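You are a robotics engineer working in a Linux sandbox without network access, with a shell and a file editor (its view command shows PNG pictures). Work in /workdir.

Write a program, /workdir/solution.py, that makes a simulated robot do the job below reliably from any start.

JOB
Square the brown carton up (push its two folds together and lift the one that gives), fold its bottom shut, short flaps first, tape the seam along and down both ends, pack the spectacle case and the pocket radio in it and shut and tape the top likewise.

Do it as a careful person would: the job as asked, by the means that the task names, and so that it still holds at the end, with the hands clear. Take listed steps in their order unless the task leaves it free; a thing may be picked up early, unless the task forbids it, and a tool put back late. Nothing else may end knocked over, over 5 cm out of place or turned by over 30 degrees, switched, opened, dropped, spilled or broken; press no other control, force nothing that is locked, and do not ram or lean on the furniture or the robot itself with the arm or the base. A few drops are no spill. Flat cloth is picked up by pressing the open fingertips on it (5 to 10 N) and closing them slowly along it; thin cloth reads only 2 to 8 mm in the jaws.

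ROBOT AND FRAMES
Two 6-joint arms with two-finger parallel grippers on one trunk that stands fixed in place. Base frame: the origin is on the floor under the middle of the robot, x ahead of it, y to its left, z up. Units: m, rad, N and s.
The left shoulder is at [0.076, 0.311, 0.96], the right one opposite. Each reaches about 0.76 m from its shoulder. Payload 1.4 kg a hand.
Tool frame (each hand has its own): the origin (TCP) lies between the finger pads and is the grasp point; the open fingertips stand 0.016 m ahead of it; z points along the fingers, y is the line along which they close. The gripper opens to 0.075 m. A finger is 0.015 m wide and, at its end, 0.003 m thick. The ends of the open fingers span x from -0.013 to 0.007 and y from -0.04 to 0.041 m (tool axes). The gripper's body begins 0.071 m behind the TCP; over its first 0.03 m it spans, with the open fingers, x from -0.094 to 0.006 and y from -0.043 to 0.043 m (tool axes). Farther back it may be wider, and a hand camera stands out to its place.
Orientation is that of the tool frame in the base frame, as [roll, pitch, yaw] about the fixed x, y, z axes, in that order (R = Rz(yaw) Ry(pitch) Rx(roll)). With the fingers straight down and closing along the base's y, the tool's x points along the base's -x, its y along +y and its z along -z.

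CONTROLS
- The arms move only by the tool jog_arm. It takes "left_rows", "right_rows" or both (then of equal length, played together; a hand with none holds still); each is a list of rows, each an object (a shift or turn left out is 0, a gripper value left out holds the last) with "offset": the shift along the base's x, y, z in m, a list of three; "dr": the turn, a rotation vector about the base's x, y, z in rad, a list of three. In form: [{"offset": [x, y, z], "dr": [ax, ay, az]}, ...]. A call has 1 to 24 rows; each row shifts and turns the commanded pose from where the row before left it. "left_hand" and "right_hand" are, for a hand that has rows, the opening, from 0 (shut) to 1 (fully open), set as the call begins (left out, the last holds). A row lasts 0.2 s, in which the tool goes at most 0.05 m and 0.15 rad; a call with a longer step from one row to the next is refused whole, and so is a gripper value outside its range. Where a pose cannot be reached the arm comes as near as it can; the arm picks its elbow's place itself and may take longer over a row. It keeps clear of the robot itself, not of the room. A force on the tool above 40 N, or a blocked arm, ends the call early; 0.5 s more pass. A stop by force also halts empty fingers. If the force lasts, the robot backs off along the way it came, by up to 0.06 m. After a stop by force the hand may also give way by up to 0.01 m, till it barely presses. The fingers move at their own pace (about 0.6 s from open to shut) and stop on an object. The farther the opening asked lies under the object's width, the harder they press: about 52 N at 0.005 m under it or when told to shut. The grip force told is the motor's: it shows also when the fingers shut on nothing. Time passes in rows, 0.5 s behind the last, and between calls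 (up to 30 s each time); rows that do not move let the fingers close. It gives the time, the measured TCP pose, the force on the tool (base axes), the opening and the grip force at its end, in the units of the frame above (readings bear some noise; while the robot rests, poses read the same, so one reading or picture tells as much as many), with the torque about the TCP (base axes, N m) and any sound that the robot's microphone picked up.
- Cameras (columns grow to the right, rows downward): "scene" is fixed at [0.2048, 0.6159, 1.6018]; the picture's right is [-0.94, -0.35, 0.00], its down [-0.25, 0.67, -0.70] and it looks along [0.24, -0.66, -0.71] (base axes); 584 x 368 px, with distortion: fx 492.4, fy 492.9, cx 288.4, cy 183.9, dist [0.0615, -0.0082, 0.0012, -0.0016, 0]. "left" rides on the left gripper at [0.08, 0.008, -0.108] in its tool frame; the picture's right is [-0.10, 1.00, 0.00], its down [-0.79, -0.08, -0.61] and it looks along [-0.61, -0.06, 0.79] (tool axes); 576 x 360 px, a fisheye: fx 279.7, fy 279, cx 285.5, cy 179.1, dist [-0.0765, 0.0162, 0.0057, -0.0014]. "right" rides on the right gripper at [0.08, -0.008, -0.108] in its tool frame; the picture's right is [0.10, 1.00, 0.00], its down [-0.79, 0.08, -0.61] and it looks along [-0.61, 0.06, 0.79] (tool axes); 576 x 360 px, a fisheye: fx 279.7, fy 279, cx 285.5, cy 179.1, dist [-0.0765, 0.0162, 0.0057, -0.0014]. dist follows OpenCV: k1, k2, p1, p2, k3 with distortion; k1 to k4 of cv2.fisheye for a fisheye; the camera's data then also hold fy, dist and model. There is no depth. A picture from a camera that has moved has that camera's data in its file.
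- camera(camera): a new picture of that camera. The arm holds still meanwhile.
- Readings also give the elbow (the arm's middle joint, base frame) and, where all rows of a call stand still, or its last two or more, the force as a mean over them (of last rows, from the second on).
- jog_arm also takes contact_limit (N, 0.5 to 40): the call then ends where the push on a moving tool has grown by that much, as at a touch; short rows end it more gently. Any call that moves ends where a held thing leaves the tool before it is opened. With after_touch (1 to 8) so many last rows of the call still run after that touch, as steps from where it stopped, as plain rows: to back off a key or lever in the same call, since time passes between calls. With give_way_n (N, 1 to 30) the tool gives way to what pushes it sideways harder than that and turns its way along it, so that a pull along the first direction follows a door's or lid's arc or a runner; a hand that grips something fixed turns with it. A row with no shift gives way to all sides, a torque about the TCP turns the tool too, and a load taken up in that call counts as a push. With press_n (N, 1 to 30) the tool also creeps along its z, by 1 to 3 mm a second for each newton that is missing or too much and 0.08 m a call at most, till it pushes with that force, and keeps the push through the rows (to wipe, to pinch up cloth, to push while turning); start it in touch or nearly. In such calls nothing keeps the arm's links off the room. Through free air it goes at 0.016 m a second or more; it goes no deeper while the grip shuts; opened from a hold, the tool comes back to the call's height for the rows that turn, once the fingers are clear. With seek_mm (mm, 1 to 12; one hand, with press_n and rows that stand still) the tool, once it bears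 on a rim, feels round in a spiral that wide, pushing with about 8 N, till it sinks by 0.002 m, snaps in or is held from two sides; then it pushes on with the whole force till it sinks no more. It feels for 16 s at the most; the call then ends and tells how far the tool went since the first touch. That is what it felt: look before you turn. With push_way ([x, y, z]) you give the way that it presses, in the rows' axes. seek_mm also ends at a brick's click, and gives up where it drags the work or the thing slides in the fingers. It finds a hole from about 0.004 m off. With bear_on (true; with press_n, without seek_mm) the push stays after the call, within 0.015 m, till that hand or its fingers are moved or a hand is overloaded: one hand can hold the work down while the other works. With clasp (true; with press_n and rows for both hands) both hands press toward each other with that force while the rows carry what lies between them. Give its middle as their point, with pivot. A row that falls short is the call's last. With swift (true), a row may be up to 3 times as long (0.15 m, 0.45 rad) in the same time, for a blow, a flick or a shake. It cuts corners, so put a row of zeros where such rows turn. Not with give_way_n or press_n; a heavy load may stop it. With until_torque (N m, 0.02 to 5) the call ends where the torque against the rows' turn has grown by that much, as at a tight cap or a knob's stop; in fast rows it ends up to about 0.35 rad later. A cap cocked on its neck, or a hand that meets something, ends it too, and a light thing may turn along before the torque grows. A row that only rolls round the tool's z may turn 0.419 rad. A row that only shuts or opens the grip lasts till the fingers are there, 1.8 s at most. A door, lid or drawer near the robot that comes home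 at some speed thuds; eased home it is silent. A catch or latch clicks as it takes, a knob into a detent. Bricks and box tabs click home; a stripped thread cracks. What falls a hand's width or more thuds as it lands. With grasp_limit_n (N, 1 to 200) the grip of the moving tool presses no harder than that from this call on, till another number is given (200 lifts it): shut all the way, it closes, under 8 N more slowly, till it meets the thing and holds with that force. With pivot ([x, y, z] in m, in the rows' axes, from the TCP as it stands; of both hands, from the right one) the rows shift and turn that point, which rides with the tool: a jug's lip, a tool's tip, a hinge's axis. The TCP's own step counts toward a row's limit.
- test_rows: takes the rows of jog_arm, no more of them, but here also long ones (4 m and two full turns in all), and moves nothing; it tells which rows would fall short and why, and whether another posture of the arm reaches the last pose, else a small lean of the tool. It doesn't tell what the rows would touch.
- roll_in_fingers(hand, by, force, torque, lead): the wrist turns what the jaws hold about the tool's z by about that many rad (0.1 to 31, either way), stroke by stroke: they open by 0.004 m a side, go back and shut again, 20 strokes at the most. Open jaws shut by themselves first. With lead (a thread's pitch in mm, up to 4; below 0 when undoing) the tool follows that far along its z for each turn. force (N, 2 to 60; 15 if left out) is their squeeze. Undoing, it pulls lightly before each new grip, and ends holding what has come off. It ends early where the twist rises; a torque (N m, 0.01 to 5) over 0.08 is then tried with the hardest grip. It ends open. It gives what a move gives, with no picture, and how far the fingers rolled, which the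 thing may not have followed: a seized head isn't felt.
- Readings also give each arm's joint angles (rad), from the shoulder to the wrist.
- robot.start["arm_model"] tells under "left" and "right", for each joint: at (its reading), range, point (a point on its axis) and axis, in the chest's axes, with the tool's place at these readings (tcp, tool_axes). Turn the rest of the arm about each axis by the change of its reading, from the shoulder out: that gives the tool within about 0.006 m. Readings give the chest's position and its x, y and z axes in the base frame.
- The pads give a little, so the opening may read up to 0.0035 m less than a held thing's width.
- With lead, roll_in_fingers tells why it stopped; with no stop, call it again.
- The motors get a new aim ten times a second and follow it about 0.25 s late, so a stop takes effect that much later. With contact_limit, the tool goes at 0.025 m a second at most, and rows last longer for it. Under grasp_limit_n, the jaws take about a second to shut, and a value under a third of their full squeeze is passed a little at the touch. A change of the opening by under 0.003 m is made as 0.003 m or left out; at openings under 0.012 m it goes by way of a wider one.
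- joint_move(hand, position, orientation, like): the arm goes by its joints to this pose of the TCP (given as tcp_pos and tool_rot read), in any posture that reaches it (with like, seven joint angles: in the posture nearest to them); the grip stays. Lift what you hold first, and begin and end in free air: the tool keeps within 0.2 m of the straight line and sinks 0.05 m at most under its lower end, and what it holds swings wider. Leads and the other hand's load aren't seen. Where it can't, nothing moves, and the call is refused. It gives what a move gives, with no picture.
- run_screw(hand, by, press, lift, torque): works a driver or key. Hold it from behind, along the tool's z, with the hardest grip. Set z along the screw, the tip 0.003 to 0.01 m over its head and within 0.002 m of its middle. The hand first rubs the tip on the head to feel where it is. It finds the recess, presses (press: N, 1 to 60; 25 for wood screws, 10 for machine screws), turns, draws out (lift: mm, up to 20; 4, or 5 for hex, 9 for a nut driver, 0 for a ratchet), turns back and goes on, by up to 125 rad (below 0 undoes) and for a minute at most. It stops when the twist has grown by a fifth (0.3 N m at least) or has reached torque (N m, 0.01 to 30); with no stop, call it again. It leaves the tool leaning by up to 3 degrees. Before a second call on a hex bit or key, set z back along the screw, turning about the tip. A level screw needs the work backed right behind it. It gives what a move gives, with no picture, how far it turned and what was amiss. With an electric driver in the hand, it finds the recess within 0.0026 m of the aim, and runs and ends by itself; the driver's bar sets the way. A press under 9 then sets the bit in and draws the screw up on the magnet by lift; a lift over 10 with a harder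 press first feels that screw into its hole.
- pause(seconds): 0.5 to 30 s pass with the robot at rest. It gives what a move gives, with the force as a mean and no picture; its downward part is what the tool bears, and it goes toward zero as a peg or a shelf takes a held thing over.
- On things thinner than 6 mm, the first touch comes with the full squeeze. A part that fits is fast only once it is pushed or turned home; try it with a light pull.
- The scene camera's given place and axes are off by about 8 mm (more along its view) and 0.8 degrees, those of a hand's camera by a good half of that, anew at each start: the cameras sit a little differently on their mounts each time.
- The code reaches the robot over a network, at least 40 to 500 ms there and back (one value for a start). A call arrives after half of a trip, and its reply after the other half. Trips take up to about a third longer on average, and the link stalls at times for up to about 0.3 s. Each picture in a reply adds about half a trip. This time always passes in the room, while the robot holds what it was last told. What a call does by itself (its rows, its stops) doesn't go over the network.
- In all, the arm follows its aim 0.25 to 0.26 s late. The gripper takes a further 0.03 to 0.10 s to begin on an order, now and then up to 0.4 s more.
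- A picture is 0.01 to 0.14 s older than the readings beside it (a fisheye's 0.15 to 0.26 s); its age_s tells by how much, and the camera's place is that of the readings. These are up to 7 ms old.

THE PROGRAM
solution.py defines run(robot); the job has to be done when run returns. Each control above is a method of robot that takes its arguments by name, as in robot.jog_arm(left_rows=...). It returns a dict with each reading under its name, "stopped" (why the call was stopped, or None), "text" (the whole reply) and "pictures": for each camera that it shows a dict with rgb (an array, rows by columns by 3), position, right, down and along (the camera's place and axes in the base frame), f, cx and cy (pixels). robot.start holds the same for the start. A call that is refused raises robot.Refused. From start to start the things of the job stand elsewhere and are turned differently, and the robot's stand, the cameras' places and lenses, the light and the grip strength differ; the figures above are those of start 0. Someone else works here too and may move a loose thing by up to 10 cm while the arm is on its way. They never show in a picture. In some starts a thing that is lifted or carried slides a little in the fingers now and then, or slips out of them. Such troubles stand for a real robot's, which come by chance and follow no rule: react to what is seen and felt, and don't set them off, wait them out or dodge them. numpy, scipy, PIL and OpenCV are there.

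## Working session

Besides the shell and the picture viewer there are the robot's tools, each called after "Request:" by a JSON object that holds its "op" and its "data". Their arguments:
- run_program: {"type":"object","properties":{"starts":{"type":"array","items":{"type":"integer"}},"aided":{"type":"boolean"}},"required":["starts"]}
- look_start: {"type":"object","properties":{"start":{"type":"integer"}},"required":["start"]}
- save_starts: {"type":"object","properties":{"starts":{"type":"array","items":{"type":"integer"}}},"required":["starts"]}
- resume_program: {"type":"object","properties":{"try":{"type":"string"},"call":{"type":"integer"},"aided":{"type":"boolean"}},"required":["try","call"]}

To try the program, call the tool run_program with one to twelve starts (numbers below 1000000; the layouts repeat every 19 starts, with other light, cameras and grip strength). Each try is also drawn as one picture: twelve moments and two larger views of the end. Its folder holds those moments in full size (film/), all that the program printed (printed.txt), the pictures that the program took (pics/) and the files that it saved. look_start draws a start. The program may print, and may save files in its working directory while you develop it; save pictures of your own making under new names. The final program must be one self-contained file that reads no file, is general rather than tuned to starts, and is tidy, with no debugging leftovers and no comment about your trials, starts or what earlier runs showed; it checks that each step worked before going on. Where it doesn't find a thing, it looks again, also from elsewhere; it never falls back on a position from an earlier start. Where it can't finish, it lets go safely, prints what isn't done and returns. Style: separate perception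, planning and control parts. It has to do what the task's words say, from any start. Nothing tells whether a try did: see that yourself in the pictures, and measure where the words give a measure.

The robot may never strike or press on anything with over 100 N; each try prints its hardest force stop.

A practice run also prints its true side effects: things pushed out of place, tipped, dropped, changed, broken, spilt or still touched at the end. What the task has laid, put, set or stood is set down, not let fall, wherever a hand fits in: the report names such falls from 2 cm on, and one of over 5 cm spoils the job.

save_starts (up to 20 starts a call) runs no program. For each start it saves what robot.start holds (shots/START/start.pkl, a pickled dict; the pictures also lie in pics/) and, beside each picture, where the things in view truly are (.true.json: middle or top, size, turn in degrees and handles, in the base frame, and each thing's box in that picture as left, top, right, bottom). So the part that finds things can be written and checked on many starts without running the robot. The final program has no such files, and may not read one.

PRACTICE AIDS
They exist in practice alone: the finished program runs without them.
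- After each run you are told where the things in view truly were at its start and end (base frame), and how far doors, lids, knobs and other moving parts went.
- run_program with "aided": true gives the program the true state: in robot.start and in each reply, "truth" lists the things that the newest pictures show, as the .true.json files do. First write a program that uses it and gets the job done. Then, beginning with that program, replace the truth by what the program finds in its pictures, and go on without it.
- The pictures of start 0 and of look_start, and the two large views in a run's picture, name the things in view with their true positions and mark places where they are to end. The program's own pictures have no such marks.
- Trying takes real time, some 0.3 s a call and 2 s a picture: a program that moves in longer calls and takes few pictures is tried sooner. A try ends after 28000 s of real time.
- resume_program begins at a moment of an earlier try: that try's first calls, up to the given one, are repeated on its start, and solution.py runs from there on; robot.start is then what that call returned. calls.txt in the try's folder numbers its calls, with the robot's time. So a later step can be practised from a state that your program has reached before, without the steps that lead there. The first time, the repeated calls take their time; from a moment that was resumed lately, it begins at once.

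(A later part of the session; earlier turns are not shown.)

Request:
{"op": "run_program", "data": {"starts": [39,40,41,47,54,75], "aided": true}}

```text
start 39: the program ran to its end; ended at 1247 s after 766 calls; force stops 0; side effects: none; picture: runs/103_start39/film.png
truly, at the start (base frame, m): brown carton middle [0.514, -0.186, 0.737], turned -93.0 degrees; spectacle case middle [0.569, 0.103, 0.757], turned -68.0 degrees; brown carton inside top [0.475, -0.184, 0.813], turned -93.0 degrees; pocket radio middle [0.597, 0.026, 0.77], turned 18.0 degrees; brown carton front bottom flap middle [0.431, -0.181, 0.737], turned to 0.0 degrees (shut 90.0, open 0.0); brown carton back bottom flap middle [0.423, -0.331, 0.746], turned to 0.0 degrees (shut 90.0, open 0.0); brown carton left bottom flap middle [0.436, -0.146, 0.743], turned to 0.0 degrees (shut 90.0, open 0.0); brown carton right bottom flap middle [0.425, -0.366, 0.739], turned to -0.0 degrees (shut 90.0, open 0.0); brown carton back wall middle [0.506, -0.335, 0.746], turned to 178.0 degrees (shut 90.0, open 0.0); brown carton left wall middle [0.516, -0.151, 0.743], turned to 2.0 degrees (shut 90.0, open 0.0); brown carton right wall middle [0.505, -0.371, 0.739], turned to 2.0 degrees (shut 90.0, open 0.0); brown carton left top flap middle [0.596, -0.155, 0.743], turned to 0.0 degrees (shut 90.0, open 0.0); brown carton front top flap middle [0.598, -0.19, 0.737], turned to 0.0 degrees (shut 90.0, open 0.0); brown carton back top flap middle [0.59, -0.34, 0.746], turned to 0.0 degrees (shut 90.0, open 0.0); brown carton right top flap middle [0.585, -0.375, 0.739], turned to -0.0 degrees (shut 90.0, open 0.0)
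truly, at the end (base frame, m): brown carton middle [0.512, -0.074, 0.782], turned -52.0 degrees; brown carton back top flap middle [0.42, -0.144, 0.828], turned to 90.2 degrees (shut 90.0, open 0.0); brown carton back wall middle [0.39, -0.167, 0.782], turned to 89.7 degrees (shut 90.0, open 0.0); brown carton right top flap middle [0.496, -0.178, 0.824], turned to 90.0 degrees (shut 90.0, open 0.0); brown carton left top flap middle [0.406, -0.062, 0.822], turned to 93.3 degrees (shut 90.0, open 0.0); brown carton front top flap middle [0.482, -0.097, 0.828], turned to 90.3 degrees (shut 90.0, open 0.0); brown carton right wall middle [0.519, -0.209, 0.782], turned to 90.3 degrees (shut 90.0, open 0.0); brown carton left wall middle [0.382, -0.032, 0.782], turned to 90.3 degrees (shut 90.0, open 0.0)
truly, parts that move: brown carton front bottom flap turns from 90 (shut) to 0 (open) degrees: 0 at the start, -1.6 to 90.5 on the way, 90 at the end; brown carton back bottom flap turns from 90 (shut) to 0 (open) degrees: 0 at the start, -8.9 to 90.3 on the way, 90 at the end; brown carton left bottom flap turns from 90 (shut) to 0 (open) degrees: 0 at the start, 0 to 160.3 on the way, 89.7 at the end; brown carton right bottom flap turns from 90 (shut) to 0 (open) degrees: -0 at the start, -0 to 159.1 on the way, 89.7 at the end; brown carton back wall turns from 90 (shut) to 0 (open) degrees: 178 at the start, 45 to 178 on the way, 89.7 at the end; brown carton left wall turns from 90 (shut) to 0 (open) degrees: 2 at the start, 2 to 135 on the way, 90.3 at the end; brown carton right wall turns from 90 (shut) to 0 (open) degrees: 2 at the start, 2 to 135 on the way, 90.3 at the end; brown carton left top flap turns from 90 (shut) to 0 (open) degrees: 0 at the start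, 0 to 154.6 on the way, 93.3 at the end
#0 finding the    #6 survey True cart ERR 1 -3 z0.741 y-0.5 t0 c=2 tape ERR -1 -3 z0.764 y0.4 t0  pock ERR 4 -3 z0.770 y-2.1 t0  spec ERR 5 -2 z0.757 y-0.5 t0  tray ERR 2 6 z0.742 y1.3 t0 
#6 making room #35 squaring the #93 standing it  #116 folding the  #230 laying the t #258 taping the b load 0.744 [-5 -2 -2] (0.967 0.0131 0.654)
taped TTTTTTTTTTT
taped TTTTTTTTTTT
#346 turning the  #391 standing it  #415 packing the  #449 packing the  #481 folding the  #612 taping the t load 0.709 [-3 -2 1] (1.07 0.0722 0.057)
taped TTTTTTTTTTT
taped TTTTTTTTTTT
#695 putting the  #720 putting the  #764 taking the h The carton is packed and taped.
end #766 t=1246 cpu=84

start 40: the program ran to its end; ended at 1120 s after 750 calls; force stops 0; side effects: none; picture: runs/103_start40/film.png
truly, at the start (base frame, m): brown carton middle [0.555, -0.169, 0.737], turned -109.0 degrees; spectacle case middle [0.527, 0.088, 0.757], turned 18.0 degrees; brown carton inside top [0.518, -0.157, 0.813], turned -109.0 degrees; pocket radio middle [0.605, 0.111, 0.77], turned 104.0 degrees; brown carton back bottom flap middle [0.428, -0.284, 0.746], turned to 0.0 degrees (shut 90.0, open 0.0); brown carton front bottom flap middle [0.476, -0.142, 0.737], turned to 0.0 degrees (shut 90.0, open 0.0); brown carton right bottom flap middle [0.42, -0.319, 0.739], turned to -0.0 degrees (shut 90.0, open 0.0); brown carton left bottom flap middle [0.491, -0.11, 0.743], turned to 0.0 degrees (shut 90.0, open 0.0); brown carton back wall middle [0.507, -0.311, 0.746], turned to 178.0 degrees (shut 90.0, open 0.0); brown carton left wall middle [0.567, -0.136, 0.743], turned to 2.0 degrees (shut 90.0, open 0.0); brown carton back top flap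 middle [0.586, -0.338, 0.746], turned to 0.0 degrees (shut 90.0, open 0.0); brown carton front top flap middle [0.635, -0.196, 0.737], turned to 0.0 degrees (shut 90.0, open 0.0); brown carton left top flap middle [0.642, -0.162, 0.743], turned to 0.0 degrees (shut 90.0, open 0.0); lost property tray middle [0.565, 0.099, 0.742], turned 16.0 degrees
truly, at the end (base frame, m): brown carton middle [0.526, -0.062, 0.782], turned -56.0 degrees; spectacle case middle [0.505, -0.116, 0.76], turned 36.0 degrees; brown carton back top flap middle [0.429, -0.125, 0.828], turned to 90.3 degrees (shut 90.0, open 0.0); brown carton back wall middle [0.397, -0.147, 0.782], turned to 89.7 degrees (shut 90.0, open 0.0); brown carton right top flap middle [0.503, -0.165, 0.824], turned to 90.0 degrees (shut 90.0, open 0.0); brown carton left top flap middle [0.42, -0.043, 0.818], turned to 99.0 degrees (shut 90.0, open 0.0); brown carton front top flap middle [0.494, -0.083, 0.828], turned to 90.3 degrees (shut 90.0, open 0.0); brown carton right wall middle [0.524, -0.197, 0.782], turned to 90.3 degrees (shut 90.0, open 0.0); brown carton left wall middle [0.399, -0.011, 0.782], turned to 90.3 degrees (shut 90.0, open 0.0); brown carton left bottom flap middle [0.42, -0.043, 0.74], turned to 89.7 degrees (shut 90.0, open 0.0); lost property tray middle [0.573, 0.097, 0.742], turned 19.0 degrees
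truly, parts that move: brown carton back bottom flap turns from 90 (shut) to 0 (open) degrees: 0 at the start, -8.6 to 90.5 on the way, 90 at the end; brown carton front bottom flap turns from 90 (shut) to 0 (open) degrees: 0 at the start, -2.3 to 90.5 on the way, 90 at the end; brown carton right bottom flap turns from 90 (shut) to 0 (open) degrees: -0 at the start, -0 to 158.7 on the way, 89.7 at the end; brown carton left bottom flap turns from 90 (shut) to 0 (open) degrees: 0 at the start, 0 to 157.5 on the way, 89.7 at the end; brown carton back wall turns from 90 (shut) to 0 (open) degrees: 178 at the start, 45 to 178 on the way, 89.7 at the end; brown carton left wall turns from 90 (shut) to 0 (open) degrees: 2 at the start, 2 to 135 on the way, 90.3 at the end; brown carton back top flap turns from 90 (shut) to 0 (open) degrees: 0 at the start, -1 to 90.3 on the way, 90.3 at the end; brown carton front top flap turns from 90 (shut) to 0 (open) degrees: 0 at the start, -7.4 to 90.3 on the way, 90.3 at the end
#0 finding the    #6 survey True cart ERR c=2 tape ERR 15 -2 z0.764 y0.4 t0  pock ERR 16 2 z0.770 y0.9 t0  spec ERR 14 2 z0.757 y0.5 t0  tray ERR 16 2 z0.742 y2.5 t0 
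#6 making room #34 squaring the #92 standing it  #115 folding the  #229 laying the t #254 taping the b load 0.833 [-14 0 1] (1.12 -0.929 -0.106)
taped TTTTTTTTTTT
#334 turning the  #381 standing it  #405 packing the  #438 packing the  #471 folding the  #602 taping the t load 0.862 [-18 0 1] (0.92 -0.841 -0.233)
taped TTTTTTTTTTT
#680 putting the  #706 putting the  #748 taking the h The carton is packed and taped.
end #750 t=1120 cpu=85

start 41: the program ran to its end; ended at 1331 s after 795 calls; force stops 0; side effects: none; picture: runs/103_start41/film.png
truly, at the start (base frame, m): brown carton middle [0.481, -0.267, 0.737], turned -79.0 degrees; spectacle case middle [0.421, 0.017, 0.757], turned -173.0 degrees; brown carton inside top [0.442, -0.275, 0.813], turned -79.0 degrees; pocket radio middle [0.339, 0.009, 0.77], turned -87.0 degrees; brown carton left bottom flap middle [0.395, -0.248, 0.743], turned to 0.0 degrees (shut 90.0, open 0.0); brown carton front bottom flap middle [0.399, -0.284, 0.737], turned to 0.0 degrees (shut 90.0, open 0.0); brown carton back bottom flap middle [0.428, -0.43, 0.746], turned to 0.0 degrees (shut 90.0, open 0.0); brown carton left wall middle [0.474, -0.233, 0.743], turned to 2.0 degrees (shut 90.0, open 0.0); brown carton right bottom flap middle [0.439, -0.464, 0.739], turned to -0.0 degrees (shut 90.0, open 0.0); brown carton back wall middle [0.51, -0.414, 0.746], turned to 178.0 degrees (shut 90.0, open 0.0); brown carton left top flap middle [0.552, -0.217, 0.743], turned to 0.0 degrees (shut 90.0, open 0.0); brown carton right wall middle [0.517, -0.449, 0.739], turned to 2.0 degrees (shut 90.0, open 0.0); brown carton front top flap middle [0.563, -0.25, 0.737], turned to 0.0 degrees (shut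 90.0, open 0.0); lost property tray middle [0.381, 0.013, 0.742], turned -175.0 degrees; brown carton back top flap middle [0.593, -0.397, 0.746], turned to 0.0 degrees (shut 90.0, open 0.0); brown carton right top flap middle [0.596, -0.433, 0.739], turned to -0.0 degrees (shut 90.0, open 0.0)
truly, at the end (base frame, m): brown carton middle [0.568, -0.191, 0.782], turned -70.0 degrees; brown carton back top flap middle [0.459, -0.23, 0.828], turned to 90.3 degrees (shut 90.0, open 0.0); brown carton back wall middle [0.423, -0.243, 0.782], turned to 89.8 degrees (shut 90.0, open 0.0); brown carton left top flap middle [0.47, -0.147, 0.819], turned to 98.1 degrees (shut 90.0, open 0.0); brown carton right top flap middle [0.521, -0.286, 0.824], turned to 89.9 degrees (shut 90.0, open 0.0); brown carton back bottom flap middle [0.459, -0.23, 0.737], turned to 90.0 degrees (shut 90.0, open 0.0); brown carton front top flap middle [0.532, -0.204, 0.828], turned to 90.3 degrees (shut 90.0, open 0.0); brown carton left wall middle [0.458, -0.112, 0.782], turned to 90.2 degrees (shut 90.0, open 0.0); brown carton right wall middle [0.534, -0.322, 0.782], turned to 90.2 degrees (shut 90.0, open 0.0); lost property tray middle [0.394, 0.016, 0.742], turned -175.0 degrees
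truly, parts that move: brown carton left bottom flap turns from 90 (shut) to 0 (open) degrees: 0 at the start, 0 to 159.9 on the way, 89.7 at the end; brown carton front bottom flap turns from 90 (shut) to 0 (open) degrees: 0 at the start, -2 to 90.5 on the way, 90 at the end; brown carton back bottom flap turns from 90 (shut) to 0 (open) degrees: 0 at the start, -8.6 to 90.5 on the way, 90 at the end; brown carton left wall turns from 90 (shut) to 0 (open) degrees: 2 at the start, 2 to 135 on the way, 90.2 at the end; brown carton right bottom flap turns from 90 (shut) to 0 (open) degrees: -0 at the start, -0.1 to 160.7 on the way, 89.7 at the end; brown carton back wall turns from 90 (shut) to 0 (open) degrees: 178 at the start, 45 to 178 on the way, 89.8 at the end; brown carton left top flap turns from 90 (shut) to 0 (open) degrees: 0 at the start, 0 to 161.9 on the way, 98.1 at the end; brown carton right wall turns from 90 (shut) to 0 (open) degrees: 2 at the start, 2 to 135 on the way, 90.2 at the end
#0 finding the    #6 survey True cart ERR 5 -4 z0.741 y-0.4 t0 c=2 tape  pock ERR 9 0 z0.770 y0.2 t0  spec ERR 8 -1 z0.757 y-0.6 t0  tray ERR 14 4 z0.742 y-0.9 t0 
#6 making room #37 squaring the #97 standing it  #121 folding the  #236 laying the t #262 taping the b load 0.832 [-4 -2 3] (0.304 -0.564 -0.768)
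taped TTTTTTTTTTT
taped TTTTTTTTTTT
#349 turning the  #394 standing it  #419 packing the    #433 STOP stopped in row 3 (left hand): the held thing left the tool; the commanded pose is now the measured one []
#433 TROUBLE ['pack', 'take']
Trouble: stopped in row 3 (left hand): the held thing left the tool; the commanded pose is now the measured one.
#474 packing the    #480 look NO 0.80/16.8 0.74/15.6,0.54/21.5 pock(0.335 0.177 -84.4) ERR 9 3 z0.770 y-1.4 t0 
#515 folding the  #643 taping the t load 0.762 [-6 -1 2] (0.466 -0.141 -0.217)
taped TTTTTTTTTTT
#720 putting the  #745 putting the  #793 taking the h The carton is packed and taped.
end #795 t=1331 cpu=86

start 47: the program ran to its end; ended at 1139 s after 673 calls; force stops 0; side effects: none; picture: runs/103_start47/film.png
truly, at the start (base frame, m): brown carton middle [0.42, -0.101, 0.737], turned -86.0 degrees; spectacle case middle [0.501, 0.217, 0.757], turned 129.0 degrees; brown carton inside top [0.381, -0.104, 0.813], turned -86.0 degrees; pocket radio middle [0.452, 0.283, 0.77], turned -145.0 degrees; red tape gun middle [0.463, -0.519, 0.764], turned -11.0 degrees; brown carton back bottom flap middle [0.347, -0.257, 0.746], turned to 0.0 degrees (shut 90.0, open 0.0); brown carton back wall middle [0.43, -0.251, 0.746], turned to 178.0 degrees (shut 90.0, open 0.0); brown carton back top flap middle [0.514, -0.245, 0.746], turned to 0.0 degrees (shut 90.0, open 0.0); lost property tray middle [0.477, 0.249, 0.742], turned 127.0 degrees; brown carton front bottom flap middle [0.336, -0.107, 0.737], turned to 0.0 degrees (shut 90.0, open 0.0); brown carton left bottom flap middle [0.338, -0.072, 0.743], turned to 0.0 degrees (shut 90.0, open 0.0)
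truly, at the end (base frame, m): brown carton middle [0.526, -0.043, 0.782], turned -42.0 degrees; red tape gun middle [0.465, -0.519, 0.764], turned -11.0 degrees; brown carton back wall middle [0.422, -0.156, 0.782], turned to 89.8 degrees (shut 90.0, open 0.0); brown carton back top flap middle [0.448, -0.128, 0.828], turned to 90.3 degrees (shut 90.0, open 0.0); lost property tray middle [0.478, 0.249, 0.742], turned 127.0 degrees; brown carton right top flap middle [0.529, -0.149, 0.824], turned to 90.0 degrees (shut 90.0, open 0.0)
truly, parts that move: brown carton back bottom flap turns from 90 (shut) to 0 (open) degrees: 0 at the start, -8.3 to 90.3 on the way, 90 at the end; brown carton back wall turns from 90 (shut) to 0 (open) degrees: 178 at the start, 45 to 178 on the way, 89.8 at the end; brown carton back top flap turns from 90 (shut) to 0 (open) degrees: 0 at the start, -1.8 to 90.3 on the way, 90.3 at the end; brown carton front bottom flap turns from 90 (shut) to 0 (open) degrees: 0 at the start, -1.8 to 90.5 on the way, 90 at the end; brown carton left bottom flap turns from 90 (shut) to 0 (open) degrees: 0 at the start, 0 to 162.1 on the way, 89.7 at the end; brown carton left wall turns from 90 (shut) to 0 (open) degrees: 2 at the start, 2 to 135 on the way, 90.2 at the end; brown carton left top flap turns from 90 (shut) to 0 (open) degrees: 0 at the start, 0 to 164.8 on the way, 99.8 at the end; brown carton front top flap turns from 90 (shut) to 0 (open) degrees: 0 at the start, -8.4 to 90.3 on the way, 90.3 at the end
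#0 finding the    #6 survey True cart ERR 9 -4 z0.742 y-0.7 t0 c=2 tape ERR 6 -4 z0.764 y-0.3 t0  pock ERR 15 -0 z0.770 y-0.3 t0  spec ERR 13 -2 z0.757 y-2.1 t0  tray ERR 17 -3 z0.742 y-0.6 t0 
#6 making room #6 squaring the #64 standing it  #88 folding the  #202 laying the t #226 taping the b load 0.747 [-14 1 0] (1.18 -1.08 -0.724)
taped TTTTTTTTTTT
#307 turning the  #353 standing it  #377 packing the  #409 packing the  #445 folding the  #571 taping the t load 0.785 [-10 2 3] (0.0429 -0.343 -0.848)
taped TTTTTTTTTTT
#646 putting the  #671 putting the  #671 taking the h The carton is packed and taped.
end #673 t=1139 cpu=78

start 54: the program ran to its end; ended at 1109 s after 737 calls; force stops 0; side effects: none; picture: runs/103_start54/film.png
truly, at the start (base frame, m): brown carton middle [0.479, -0.096, 0.737], turned -99.0 degrees; spectacle case middle [0.522, 0.183, 0.757], turned 2.0 degrees; brown carton inside top [0.44, -0.09, 0.813], turned -99.0 degrees; pocket radio middle [0.604, 0.184, 0.77], turned 88.0 degrees; brown carton front bottom flap middle [0.397, -0.084, 0.737], turned to 0.0 degrees (shut 90.0, open 0.0); brown carton left bottom flap middle [0.406, -0.049, 0.743], turned to 0.0 degrees (shut 90.0, open 0.0); brown carton back bottom flap middle [0.374, -0.232, 0.746], turned to 0.0 degrees (shut 90.0, open 0.0); brown carton left wall middle [0.485, -0.062, 0.743], turned to 2.0 degrees (shut 90.0, open 0.0); brown carton right bottom flap middle [0.372, -0.267, 0.739], turned to -0.0 degrees (shut 90.0, open 0.0); brown carton back wall middle [0.457, -0.244, 0.746], turned to 178.0 degrees (shut 90.0, open 0.0); brown carton right wall middle [0.451, -0.279, 0.739], turned to 2.0 degrees (shut 90.0, open 0.0);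 brown carton left top flap middle [0.564, -0.074, 0.743], turned to 0.0 degrees (shut 90.0, open 0.0); brown carton front top flap middle [0.562, -0.109, 0.737], turned to 0.0 degrees (shut 90.0, open 0.0); brown carton back top flap middle [0.54, -0.257, 0.746], turned to 0.0 degrees (shut 90.0, open 0.0); lost property tray middle [0.562, 0.184, 0.742], turned 0.0 degrees
truly, at the end (base frame, m): brown carton middle [0.538, -0.022, 0.782], turned -39.0 degrees; brown carton left top flap middle [0.433, -0.036, 0.824], turned to 89.9 degrees (shut 90.0, open 0.0); brown carton back top flap middle [0.466, -0.112, 0.828], turned to 90.2 degrees (shut 90.0, open 0.0); brown carton back wall middle [0.442, -0.142, 0.782], turned to 90.1 degrees (shut 90.0, open 0.0); brown carton left wall middle [0.403, -0.012, 0.782], turned to 89.9 degrees (shut 90.0, open 0.0); brown carton front top flap middle [0.514, -0.052, 0.828], turned to 90.2 degrees (shut 90.0, open 0.0); brown carton back bottom flap middle [0.466, -0.112, 0.737], turned to 90.0 degrees (shut 90.0, open 0.0); brown carton right top flap middle [0.548, -0.128, 0.824], turned to 89.9 degrees (shut 90.0, open 0.0); brown carton front bottom flap middle [0.514, -0.052, 0.737], turned to 90.0 degrees (shut 90.0, open 0.0); brown carton right wall middle [0.577, -0.152, 0.782], turned to 89.9 degrees (shut 90.0, open 0.0)
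truly, parts that move: brown carton front bottom flap turns from 90 (shut) to 0 (open) degrees: 0 at the start, -2.1 to 90.5 on the way, 90 at the end; brown carton left bottom flap turns from 90 (shut) to 0 (open) degrees: 0 at the start, 0 to 161.6 on the way, 89.7 at the end; brown carton back bottom flap turns from 90 (shut) to 0 (open) degrees: 0 at the start, -9.4 to 90.5 on the way, 90 at the end; brown carton left wall turns from 90 (shut) to 0 (open) degrees: 2 at the start, 2 to 135 on the way, 89.9 at the end; brown carton right bottom flap turns from 90 (shut) to 0 (open) degrees: -0 at the start, -0.1 to 160.9 on the way, 89.7 at the end; brown carton back wall turns from 90 (shut) to 0 (open) degrees: 178 at the start, 45 to 178 on the way, 90.1 at the end; brown carton right wall turns from 90 (shut) to 0 (open) degrees: 2 at the start, 2 to 135 on the way, 89.9 at the end; brown carton left top flap turns from 90 (shut) to 0 (open) degrees: 0 at the start, -0.1 to 126 on the way, 89.9 at the end
#0 finding the    #6 survey True cart ERR 12 -1 z0.741 y-0.0 c=2 tape ERR 13 -5 z0.764 y1.8 t0  pock ERR 15 -0 z0.770 y-0.7 t0  spec ERR 14 -0 z0.757 y0.5 t0  tray ERR 16 -1 z0.742 y2.5 t0 
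#6 making room   #33 look NO 0.56/13.6,0.59/11.0 0.56/13.6,0.56/13.6 spec(0.487 0.194 -71.5) ERR 15 5 z0.757 y1.5 t0 
#38 squaring the #95 standing it  #119 folding the  #232 laying the t #257 taping the b load 0.665 [-17 0 1] (0.185 0.786 -1.69)
taped TTTTTTTTTTT
#338 turning the  #386 standing it  #411 packing the  #448 packing the  #481 folding the  #612 taping the t load 0.806 [-6 0 -1] (0.184 -1.46 -0.561)
taped TTTTTTTTTTT
#689 putting the  #715 putting the  #735 taking the h The carton is packed and taped.
end #737 t=1110 cpu=80

start 75: the program ran to its end; ended at 1111 s after 677 calls; force stops 0; side effects: none; picture: runs/103_start75/film.png
truly, at the start (base frame, m): brown carton middle [0.462, -0.156, 0.737], turned -77.0 degrees; spectacle case middle [0.451, 0.243, 0.757], turned -69.0 degrees; brown carton inside top [0.424, -0.165, 0.813], turned -77.0 degrees; pocket radio middle [0.477, 0.166, 0.77], turned 17.0 degrees; brown carton back bottom flap middle [0.413, -0.321, 0.746], turned to 0.0 degrees (shut 90.0, open 0.0); red tape gun middle [0.507, -0.587, 0.764], turned 24.0 degrees; brown carton back wall middle [0.495, -0.303, 0.746], turned to 178.0 degrees (shut 90.0, open 0.0); brown carton front bottom flap middle [0.381, -0.175, 0.737], turned to 0.0 degrees (shut 90.0, open 0.0); lost property tray middle [0.464, 0.205, 0.742], turned -71.0 degrees; brown carton left bottom flap middle [0.377, -0.14, 0.743], turned to 0.0 degrees (shut 90.0, open 0.0); brown carton back top flap middle [0.577, -0.284, 0.746], turned to 0.0 degrees (shut 90.0, open 0.0)
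truly, at the end (base frame, m): brown carton middle [0.554, -0.018, 0.782], turned -37.0 degrees; red tape gun middle [0.512, -0.589, 0.764], turned 24.0 degrees; lost property tray middle [0.47, 0.207, 0.742], turned -73.0 degrees; brown carton back wall middle [0.461, -0.14, 0.782], turned to 89.8 degrees (shut 90.0, open 0.0); brown carton back top flap middle [0.484, -0.109, 0.828], turned to 90.3 degrees (shut 90.0, open 0.0)
truly, parts that move: brown carton back bottom flap turns from 90 (shut) to 0 (open) degrees: 0 at the start, -8.6 to 90.3 on the way, 90 at the end; brown carton back wall turns from 90 (shut) to 0 (open) degrees: 178 at the start, 45 to 178 on the way, 89.8 at the end; brown carton front bottom flap turns from 90 (shut) to 0 (open) degrees: 0 at the start, -1.6 to 90.5 on the way, 90 at the end; brown carton left bottom flap turns from 90 (shut) to 0 (open) degrees: 0 at the start, 0 to 160.4 on the way, 89.7 at the end; brown carton back top flap turns from 90 (shut) to 0 (open) degrees: 0 at the start, -0.5 to 90.3 on the way, 90.3 at the end; brown carton left wall turns from 90 (shut) to 0 (open) degrees: 2 at the start, 2 to 135 on the way, 90.2 at the end; brown carton left top flap turns from 90 (shut) to 0 (open) degrees: 0 at the start, 0 to 153.2 on the way, 92.6 at the end; brown carton front top flap turns from 90 (shut) to 0 (open) degrees: 0 at the start, -7.9 to 90.3 on the way, 90.3 at the end
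#0 finding the    #6 survey True cart ERR -6 -8 z0.742 y-1.0 t0 c=2 tape ERR -10 -7 z0.764 y-0.1 t0  pock ERR -1 -5 z0.770 y-2.0 t0  spec ERR -1 -5 z0.757 y-0.6 t0  tray ERR -3 -2 z0.742 y-2.6 t0 
#6 making room #6 squaring the #62 standing it  #86 folding the  #200 laying the t #226 taping the b load 0.698 [-9 -3 -3] (1.1 -1.49 -1.13)
taped TTTTTTTTTTT
#307 turning the  #354 standing it  #378 packing the  #411 packing the  #443 folding the  #572 taping the t load 0.726 [-13 -5 1] (0.516 -0.846 -0.789)
taped TTTTTTTTTTT
#650 putting the  #675 putting the  #675 taking the h The carton is packed and taped.
end #677 t=1111 cpu=76
```

View /workdir/runs/103_start41/film.png

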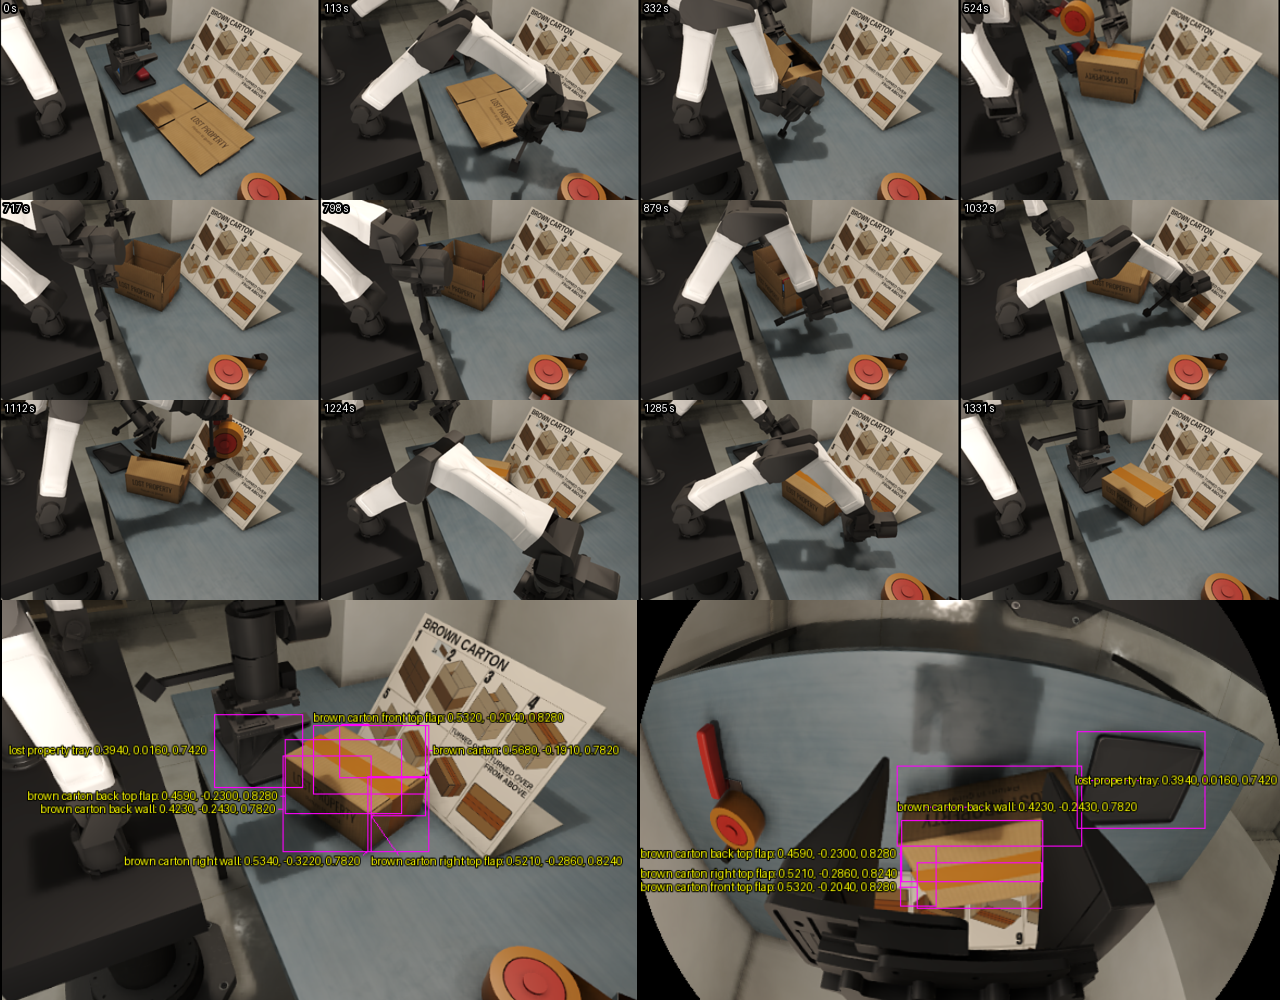

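```bash
cd /workdir; ls runs/103_start41 | head -40; sed -n 1,200p runs/103_start41/detail.txt | grep -n -i -E "slip|gap|left the" | head; cat dev/hook.py
```

```text
calls.txt
detail.txt
film
film.png
looks.pkl
pics
printed.txt
solution.py
state_0.pkl
state_121.pkl
state_236.pkl
state_262.pkl
state_349.pkl
state_37.pkl
state_394.pkl
state_419.pkl
state_474.pkl
state_515.pkl
state_6.pkl
state_643.pkl
state_720.pkl
state_745.pkl
state_793.pkl
state_97.pkl
138:gap 0.0219
145:gap 0.0219


# ---- dev hook: truth log, saved state
import pickle, base64, zlib, traceback, sys, time, dataclasses, os
CALL = [0]; NO = [0]; TRUTH = {}; SHOTS = []; LOG = []; STOP = None; RESUME = None; JOB = [None]
def freeze(v):
    if isinstance(v, type): return ('@t', v.__name__)
    if isinstance(v, Packing): return ('@p', v.kind.__name__, PACKINGS[v.kind].index(v))
    if dataclasses.is_dataclass(v): return ('@d', type(v).__name__, {f.name: freeze(getattr(v, f.name)) for f in dataclasses.fields(v)})
    if isinstance(v, (World, Calibration)): return ('@o', type(v).__name__, freeze(vars(v)))
    if isinstance(v, (Stroke, Box)): return ('@s', tuple(v), type(v).__name__)
    if isinstance(v, dict): return {k: freeze(x) for k, x in v.items()}
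    if isinstance(v, (list, tuple)): return type(v)(freeze(x) for x in v)
    return v.copy() if isinstance(v, np.ndarray) else v
def thaw(v):
    if isinstance(v, tuple) and v and isinstance(v[0], str):
        if v[0] == '@t': return globals()[v[1]]
        if v[0] == '@p': return PACKINGS[globals()[v[1]]][v[2]]
        if v[0] == '@s': return globals()[v[2]](*v[1])
        if v[0] == '@d':
            K = globals()[v[1]]; return K(**{k: thaw(x) for k, x in v[2].items() if k in {f.name for f in dataclasses.fields(K)}})
        if v[0] == '@o':
            o = globals()[v[1]](); vars(o).update(thaw(v[2])); return o
    if isinstance(v, dict): return {k: thaw(x) for k, x in v.items()}
    if isinstance(v, (list, tuple)): return type(v)(thaw(x) for x in v)
    return v
def true_carton(T):
    W = {n.split()[2]: t for n, t in T.items() if n.endswith('wall')}; C = {k: np.array(t['centre']) for k, t in W.items()}
    f = T.get('brown carton'); o = {}
    if f: C['front'] = np.array(f['centre']); o['yaw'] = f['yaw']; o['tilt'] = f['tilt']
    for k in ('left', 'right', 'back'):
        if k in W: o['corner'] = W[k]['now'] if k != 'back' else 180 - W[k]['now']; break
    for a, b in (('front', 'back'), ('left', 'right')):
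        if a in C and b in C: o['c'] = (C[a] + C[b]) / 2
    if 'c' not in o and f and f['tilt'] < 3 and 'corner' in o: o['c'] = C['front'] + 0.075 * cos(o['corner']) * heading(f['yaw'])
    if 'left' in C and 'right' in C: o['yaw'] = bearing(C['right'] - C['left']); o['roll'] = np.degrees(np.arcsin(unit(C['right'] - C['left'])[2]))
    o['flaps'] = ' '.join(m[0] + ':' + '/'.join('%.0f' % T[n]['now'] if n in T else '-' for n in ('brown carton %s %s flap' % (w, m) for w in ('left', 'right', 'front', 'back'))) for m in ('bottom', 'top'))
    return o
def true_other(T, name):
    n = {'tape gun': 'red tape gun', 'tray': 'lost property tray'}.get(name, name)
    if n not in T: return None
    t = T[n]; c = np.array(t['centre'])
    if name == 'tape gun': c = c + yawed(t['yaw']) @ [-0.075, -0.018, 0]
    return dict(c=c, yaw=t['yaw'] + 90 * (name in ('spectacle case', 'tray')), tilt=t['tilt'])
def versus(thing, T):
    o = true_carton(T) if thing.name == 'carton' else true_other(T, thing.name)
    if not o or not T: return ''
    s = 'ERR'
    if 'c' in o: s += ' %.0f %.0f' % tuple(1000 * (thing.place - o['c'])[:2]) + ' z%.3f' % o['c'][2]
    if 'yaw' in o: s += ' y%.1f' % wrap(thing.yaw - o['yaw'], 180)
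    if 'tilt' in o: s += ' t%d' % o['tilt']
    if 'corner' in o: s += ' c=%.0f' % o['corner']
    return s + ' ' + o.get('flaps', '')
_call, _view, _locate, _shoot, _survey = Arms.call, Eyes.view, Eyes.locate, Eyes.shoot, Eyes.survey
def call_(self, control, **a):
    CALL[0] += 1; r = _call(self, control, **a)
    if control == 'camera': TRUTH.update({t['name']: t for t in r.get('truth', [])})
    if r.get('stopped') or any('out of reach' in k for k in r): both('  #%d STOP' % CALL[0], str(r.get('stopped'))[:150], [k[:5] + str(r[k])[:90] for k in r if 'out of reach' in k])
    if r.get('heard') and str(r['heard']).replace('rip', '').replace('snap', '').strip(', '): both('  #%d heard' % CALL[0], str(r['heard'])[:60])
    return r
def view_(self, name, picture, reading):
    v = _view(self, name, picture, reading)
    v.raw = dict(name=name, call=CALL[0] if reading is not self.arms.robot.start else 0, lens={k: x for k, x in picture.items() if k != 'rgb'}, tint=v.tint,
                 reading={k: x for k, x in reading.items() if k not in ('pictures', 'text', 'truth', 'arm_model')}, shapes={h: hand_spheres(reading[h + '_finger_gap']) for h in HANDS})
    return v
def shoot_(self, *a, **k):
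    TRUTH.clear(); return _shoot(self, *a, **k)
def dump():
    pickle.dump(LOG, open('looks.pkl', 'wb'))
def locate_(self, name, views, *a, **k):
    LOG.append(dict(name=name, call=CALL[0], views=[v.raw for v in views], world=freeze(self.world), cal=freeze(self.calibration), truth=dict(TRUTH), args=freeze((a, k)),
                    by=[sys._getframe(i).f_code.co_name for i in (1, 2, 3)])); dump()
    SEEN.clear(); ok = _locate(self, name, views, *a, **k)
    NO[0] += not ok
    (both if not ok and NO[0] < 7 or 'look' not in QUIET else lambda *a: print(*a, file=DETAIL, flush=True))('  #%d look' % CALL[0], 'ok' if ok else 'NO', *SEEN, _fmt(self.world.things[name]), versus(self.world.things[name], TRUTH))
    return ok
_load = Eyes.locate_load
def load_(self, hand, views):
    LOG.append(dict(name='load', call=CALL[0], views=[v.raw for v in views], world=freeze(self.world), cal=freeze(self.calibration), truth=dict(TRUTH), hand=hand, load=freeze(self.arms.load[hand]), by=[sys._getframe(i).f_code.co_name for i in (1, 2, 3)])); dump()
    return _load(self, hand, views)
Eyes.locate_load = load_
def survey_(self, views):
    ok = _survey(self, views); print('  #%d survey' % CALL[0], ok, *[n[:4] + ' ' + versus(t, TRUTH).split(' b:')[0] for n, t in self.world.things.items() if n != 'leaflet']); return ok
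Arms.call, Eyes.view, Eyes.locate, Eyes.shoot, Eyes.survey = call_, view_, locate_, shoot_, survey_
def both(*a): print(*a); print(*a, file=DETAIL, flush=True)
TROUBLES = []; MOST = 3
SEEN = []; _note = note
def note(tag, *a):
    if tag == 'locate': SEEN.append(','.join('%.2f/%.1f' % (s.agreement, 1000 * s.doubt) for s in a[1]))
    elif tag == 'TROUBLE':
        both('#%d TROUBLE' % CALL[0], [f.name for f in traceback.extract_tb(a[0].__traceback__)[1:] if f.name not in ('<lambda>', 'follow', 'send', 'sweep', 'track')]); TROUBLES.append(1)
        if len(TROUBLES) >= MOST: raise KeyboardInterrupt
    elif tag in QUIET: print(tag, *map(_fmt, a), file=DETAIL, flush=True)
    else: _note(tag, *a)
    if tag == 'STEP':
        j = JOB[0]; print('#%d t=%.0f' % (CALL[0], j.arms.reading['time']), a[0], file=DETAIL)
        pickle.dump(dict(call=CALL[0], step=a[0], job=freeze({k: v for k, v in vars(j).items() if k not in ('arms', 'eyes')}), tints=j.eyes.tints,
                         arms=freeze({k: v for k, v in vars(j.arms).items() if k not in ('robot', 'reading')})), open('state_%d.pkl' % CALL[0], 'wb'))
        print('#%d %s' % (CALL[0], a[0][:12]), end=' ')
        if STOP and a[0].startswith(STOP): raise KeyboardInterrupt
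QUIET |= {'drag', 'rim', 'place', 'slide', 'upend', 'clasp', 'crease', 'fold', 'roll', 'attitude', 'survey', 'STEP', 'steadying', 'packing for', 'look', 'gap', 'pressing', 'strokes', 'upending', 'creasing', 'peek', 'squaring place', 'folding place', 'taping place', 'tipping place', 'parking place', 'packing place'}
DETAIL = open('detail.txt', 'w') if 'OFFLINE' not in globals() else open(os.devnull, 'w')
_init, _steps, _run = Job.__init__, Job.steps, run
def init_(self, robot):
    _init(self, robot); JOB[0] = self
    if RESUME:
        S = pickle.loads(zlib.decompress(base64.b64decode(RESUME))); CALL[0] = S['call']
        vars(self).update(thaw(S['job'])); vars(self.arms).update(thaw(S['arms'])); self.eyes = Eyes(self.arms, self.world); self.eyes.tints = S['tints']; self.first = S['step']
        for n in self.world.things: self.world.otherwise.setdefault(n, ())
def steps_(self):
    L = _steps(self); first = vars(self).pop('first', None)
    return L[[s[0] for s in L].index(first):] if first else L
Job.__init__, Job.steps = init_, steps_
def run(robot):
    t = time.process_time()
    try: _run(robot)
    except KeyboardInterrupt: pass
    except Exception as e: print('#%d FAIL' % CALL[0], repr(e), [f.name + ':%d' % f.lineno for f in traceback.extract_tb(e.__traceback__)[2:]])
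    print('end #%d t=%.0f cpu=%.0f' % (CALL[0], JOB[0].arms.reading['time'], time.process_time() - t))
```

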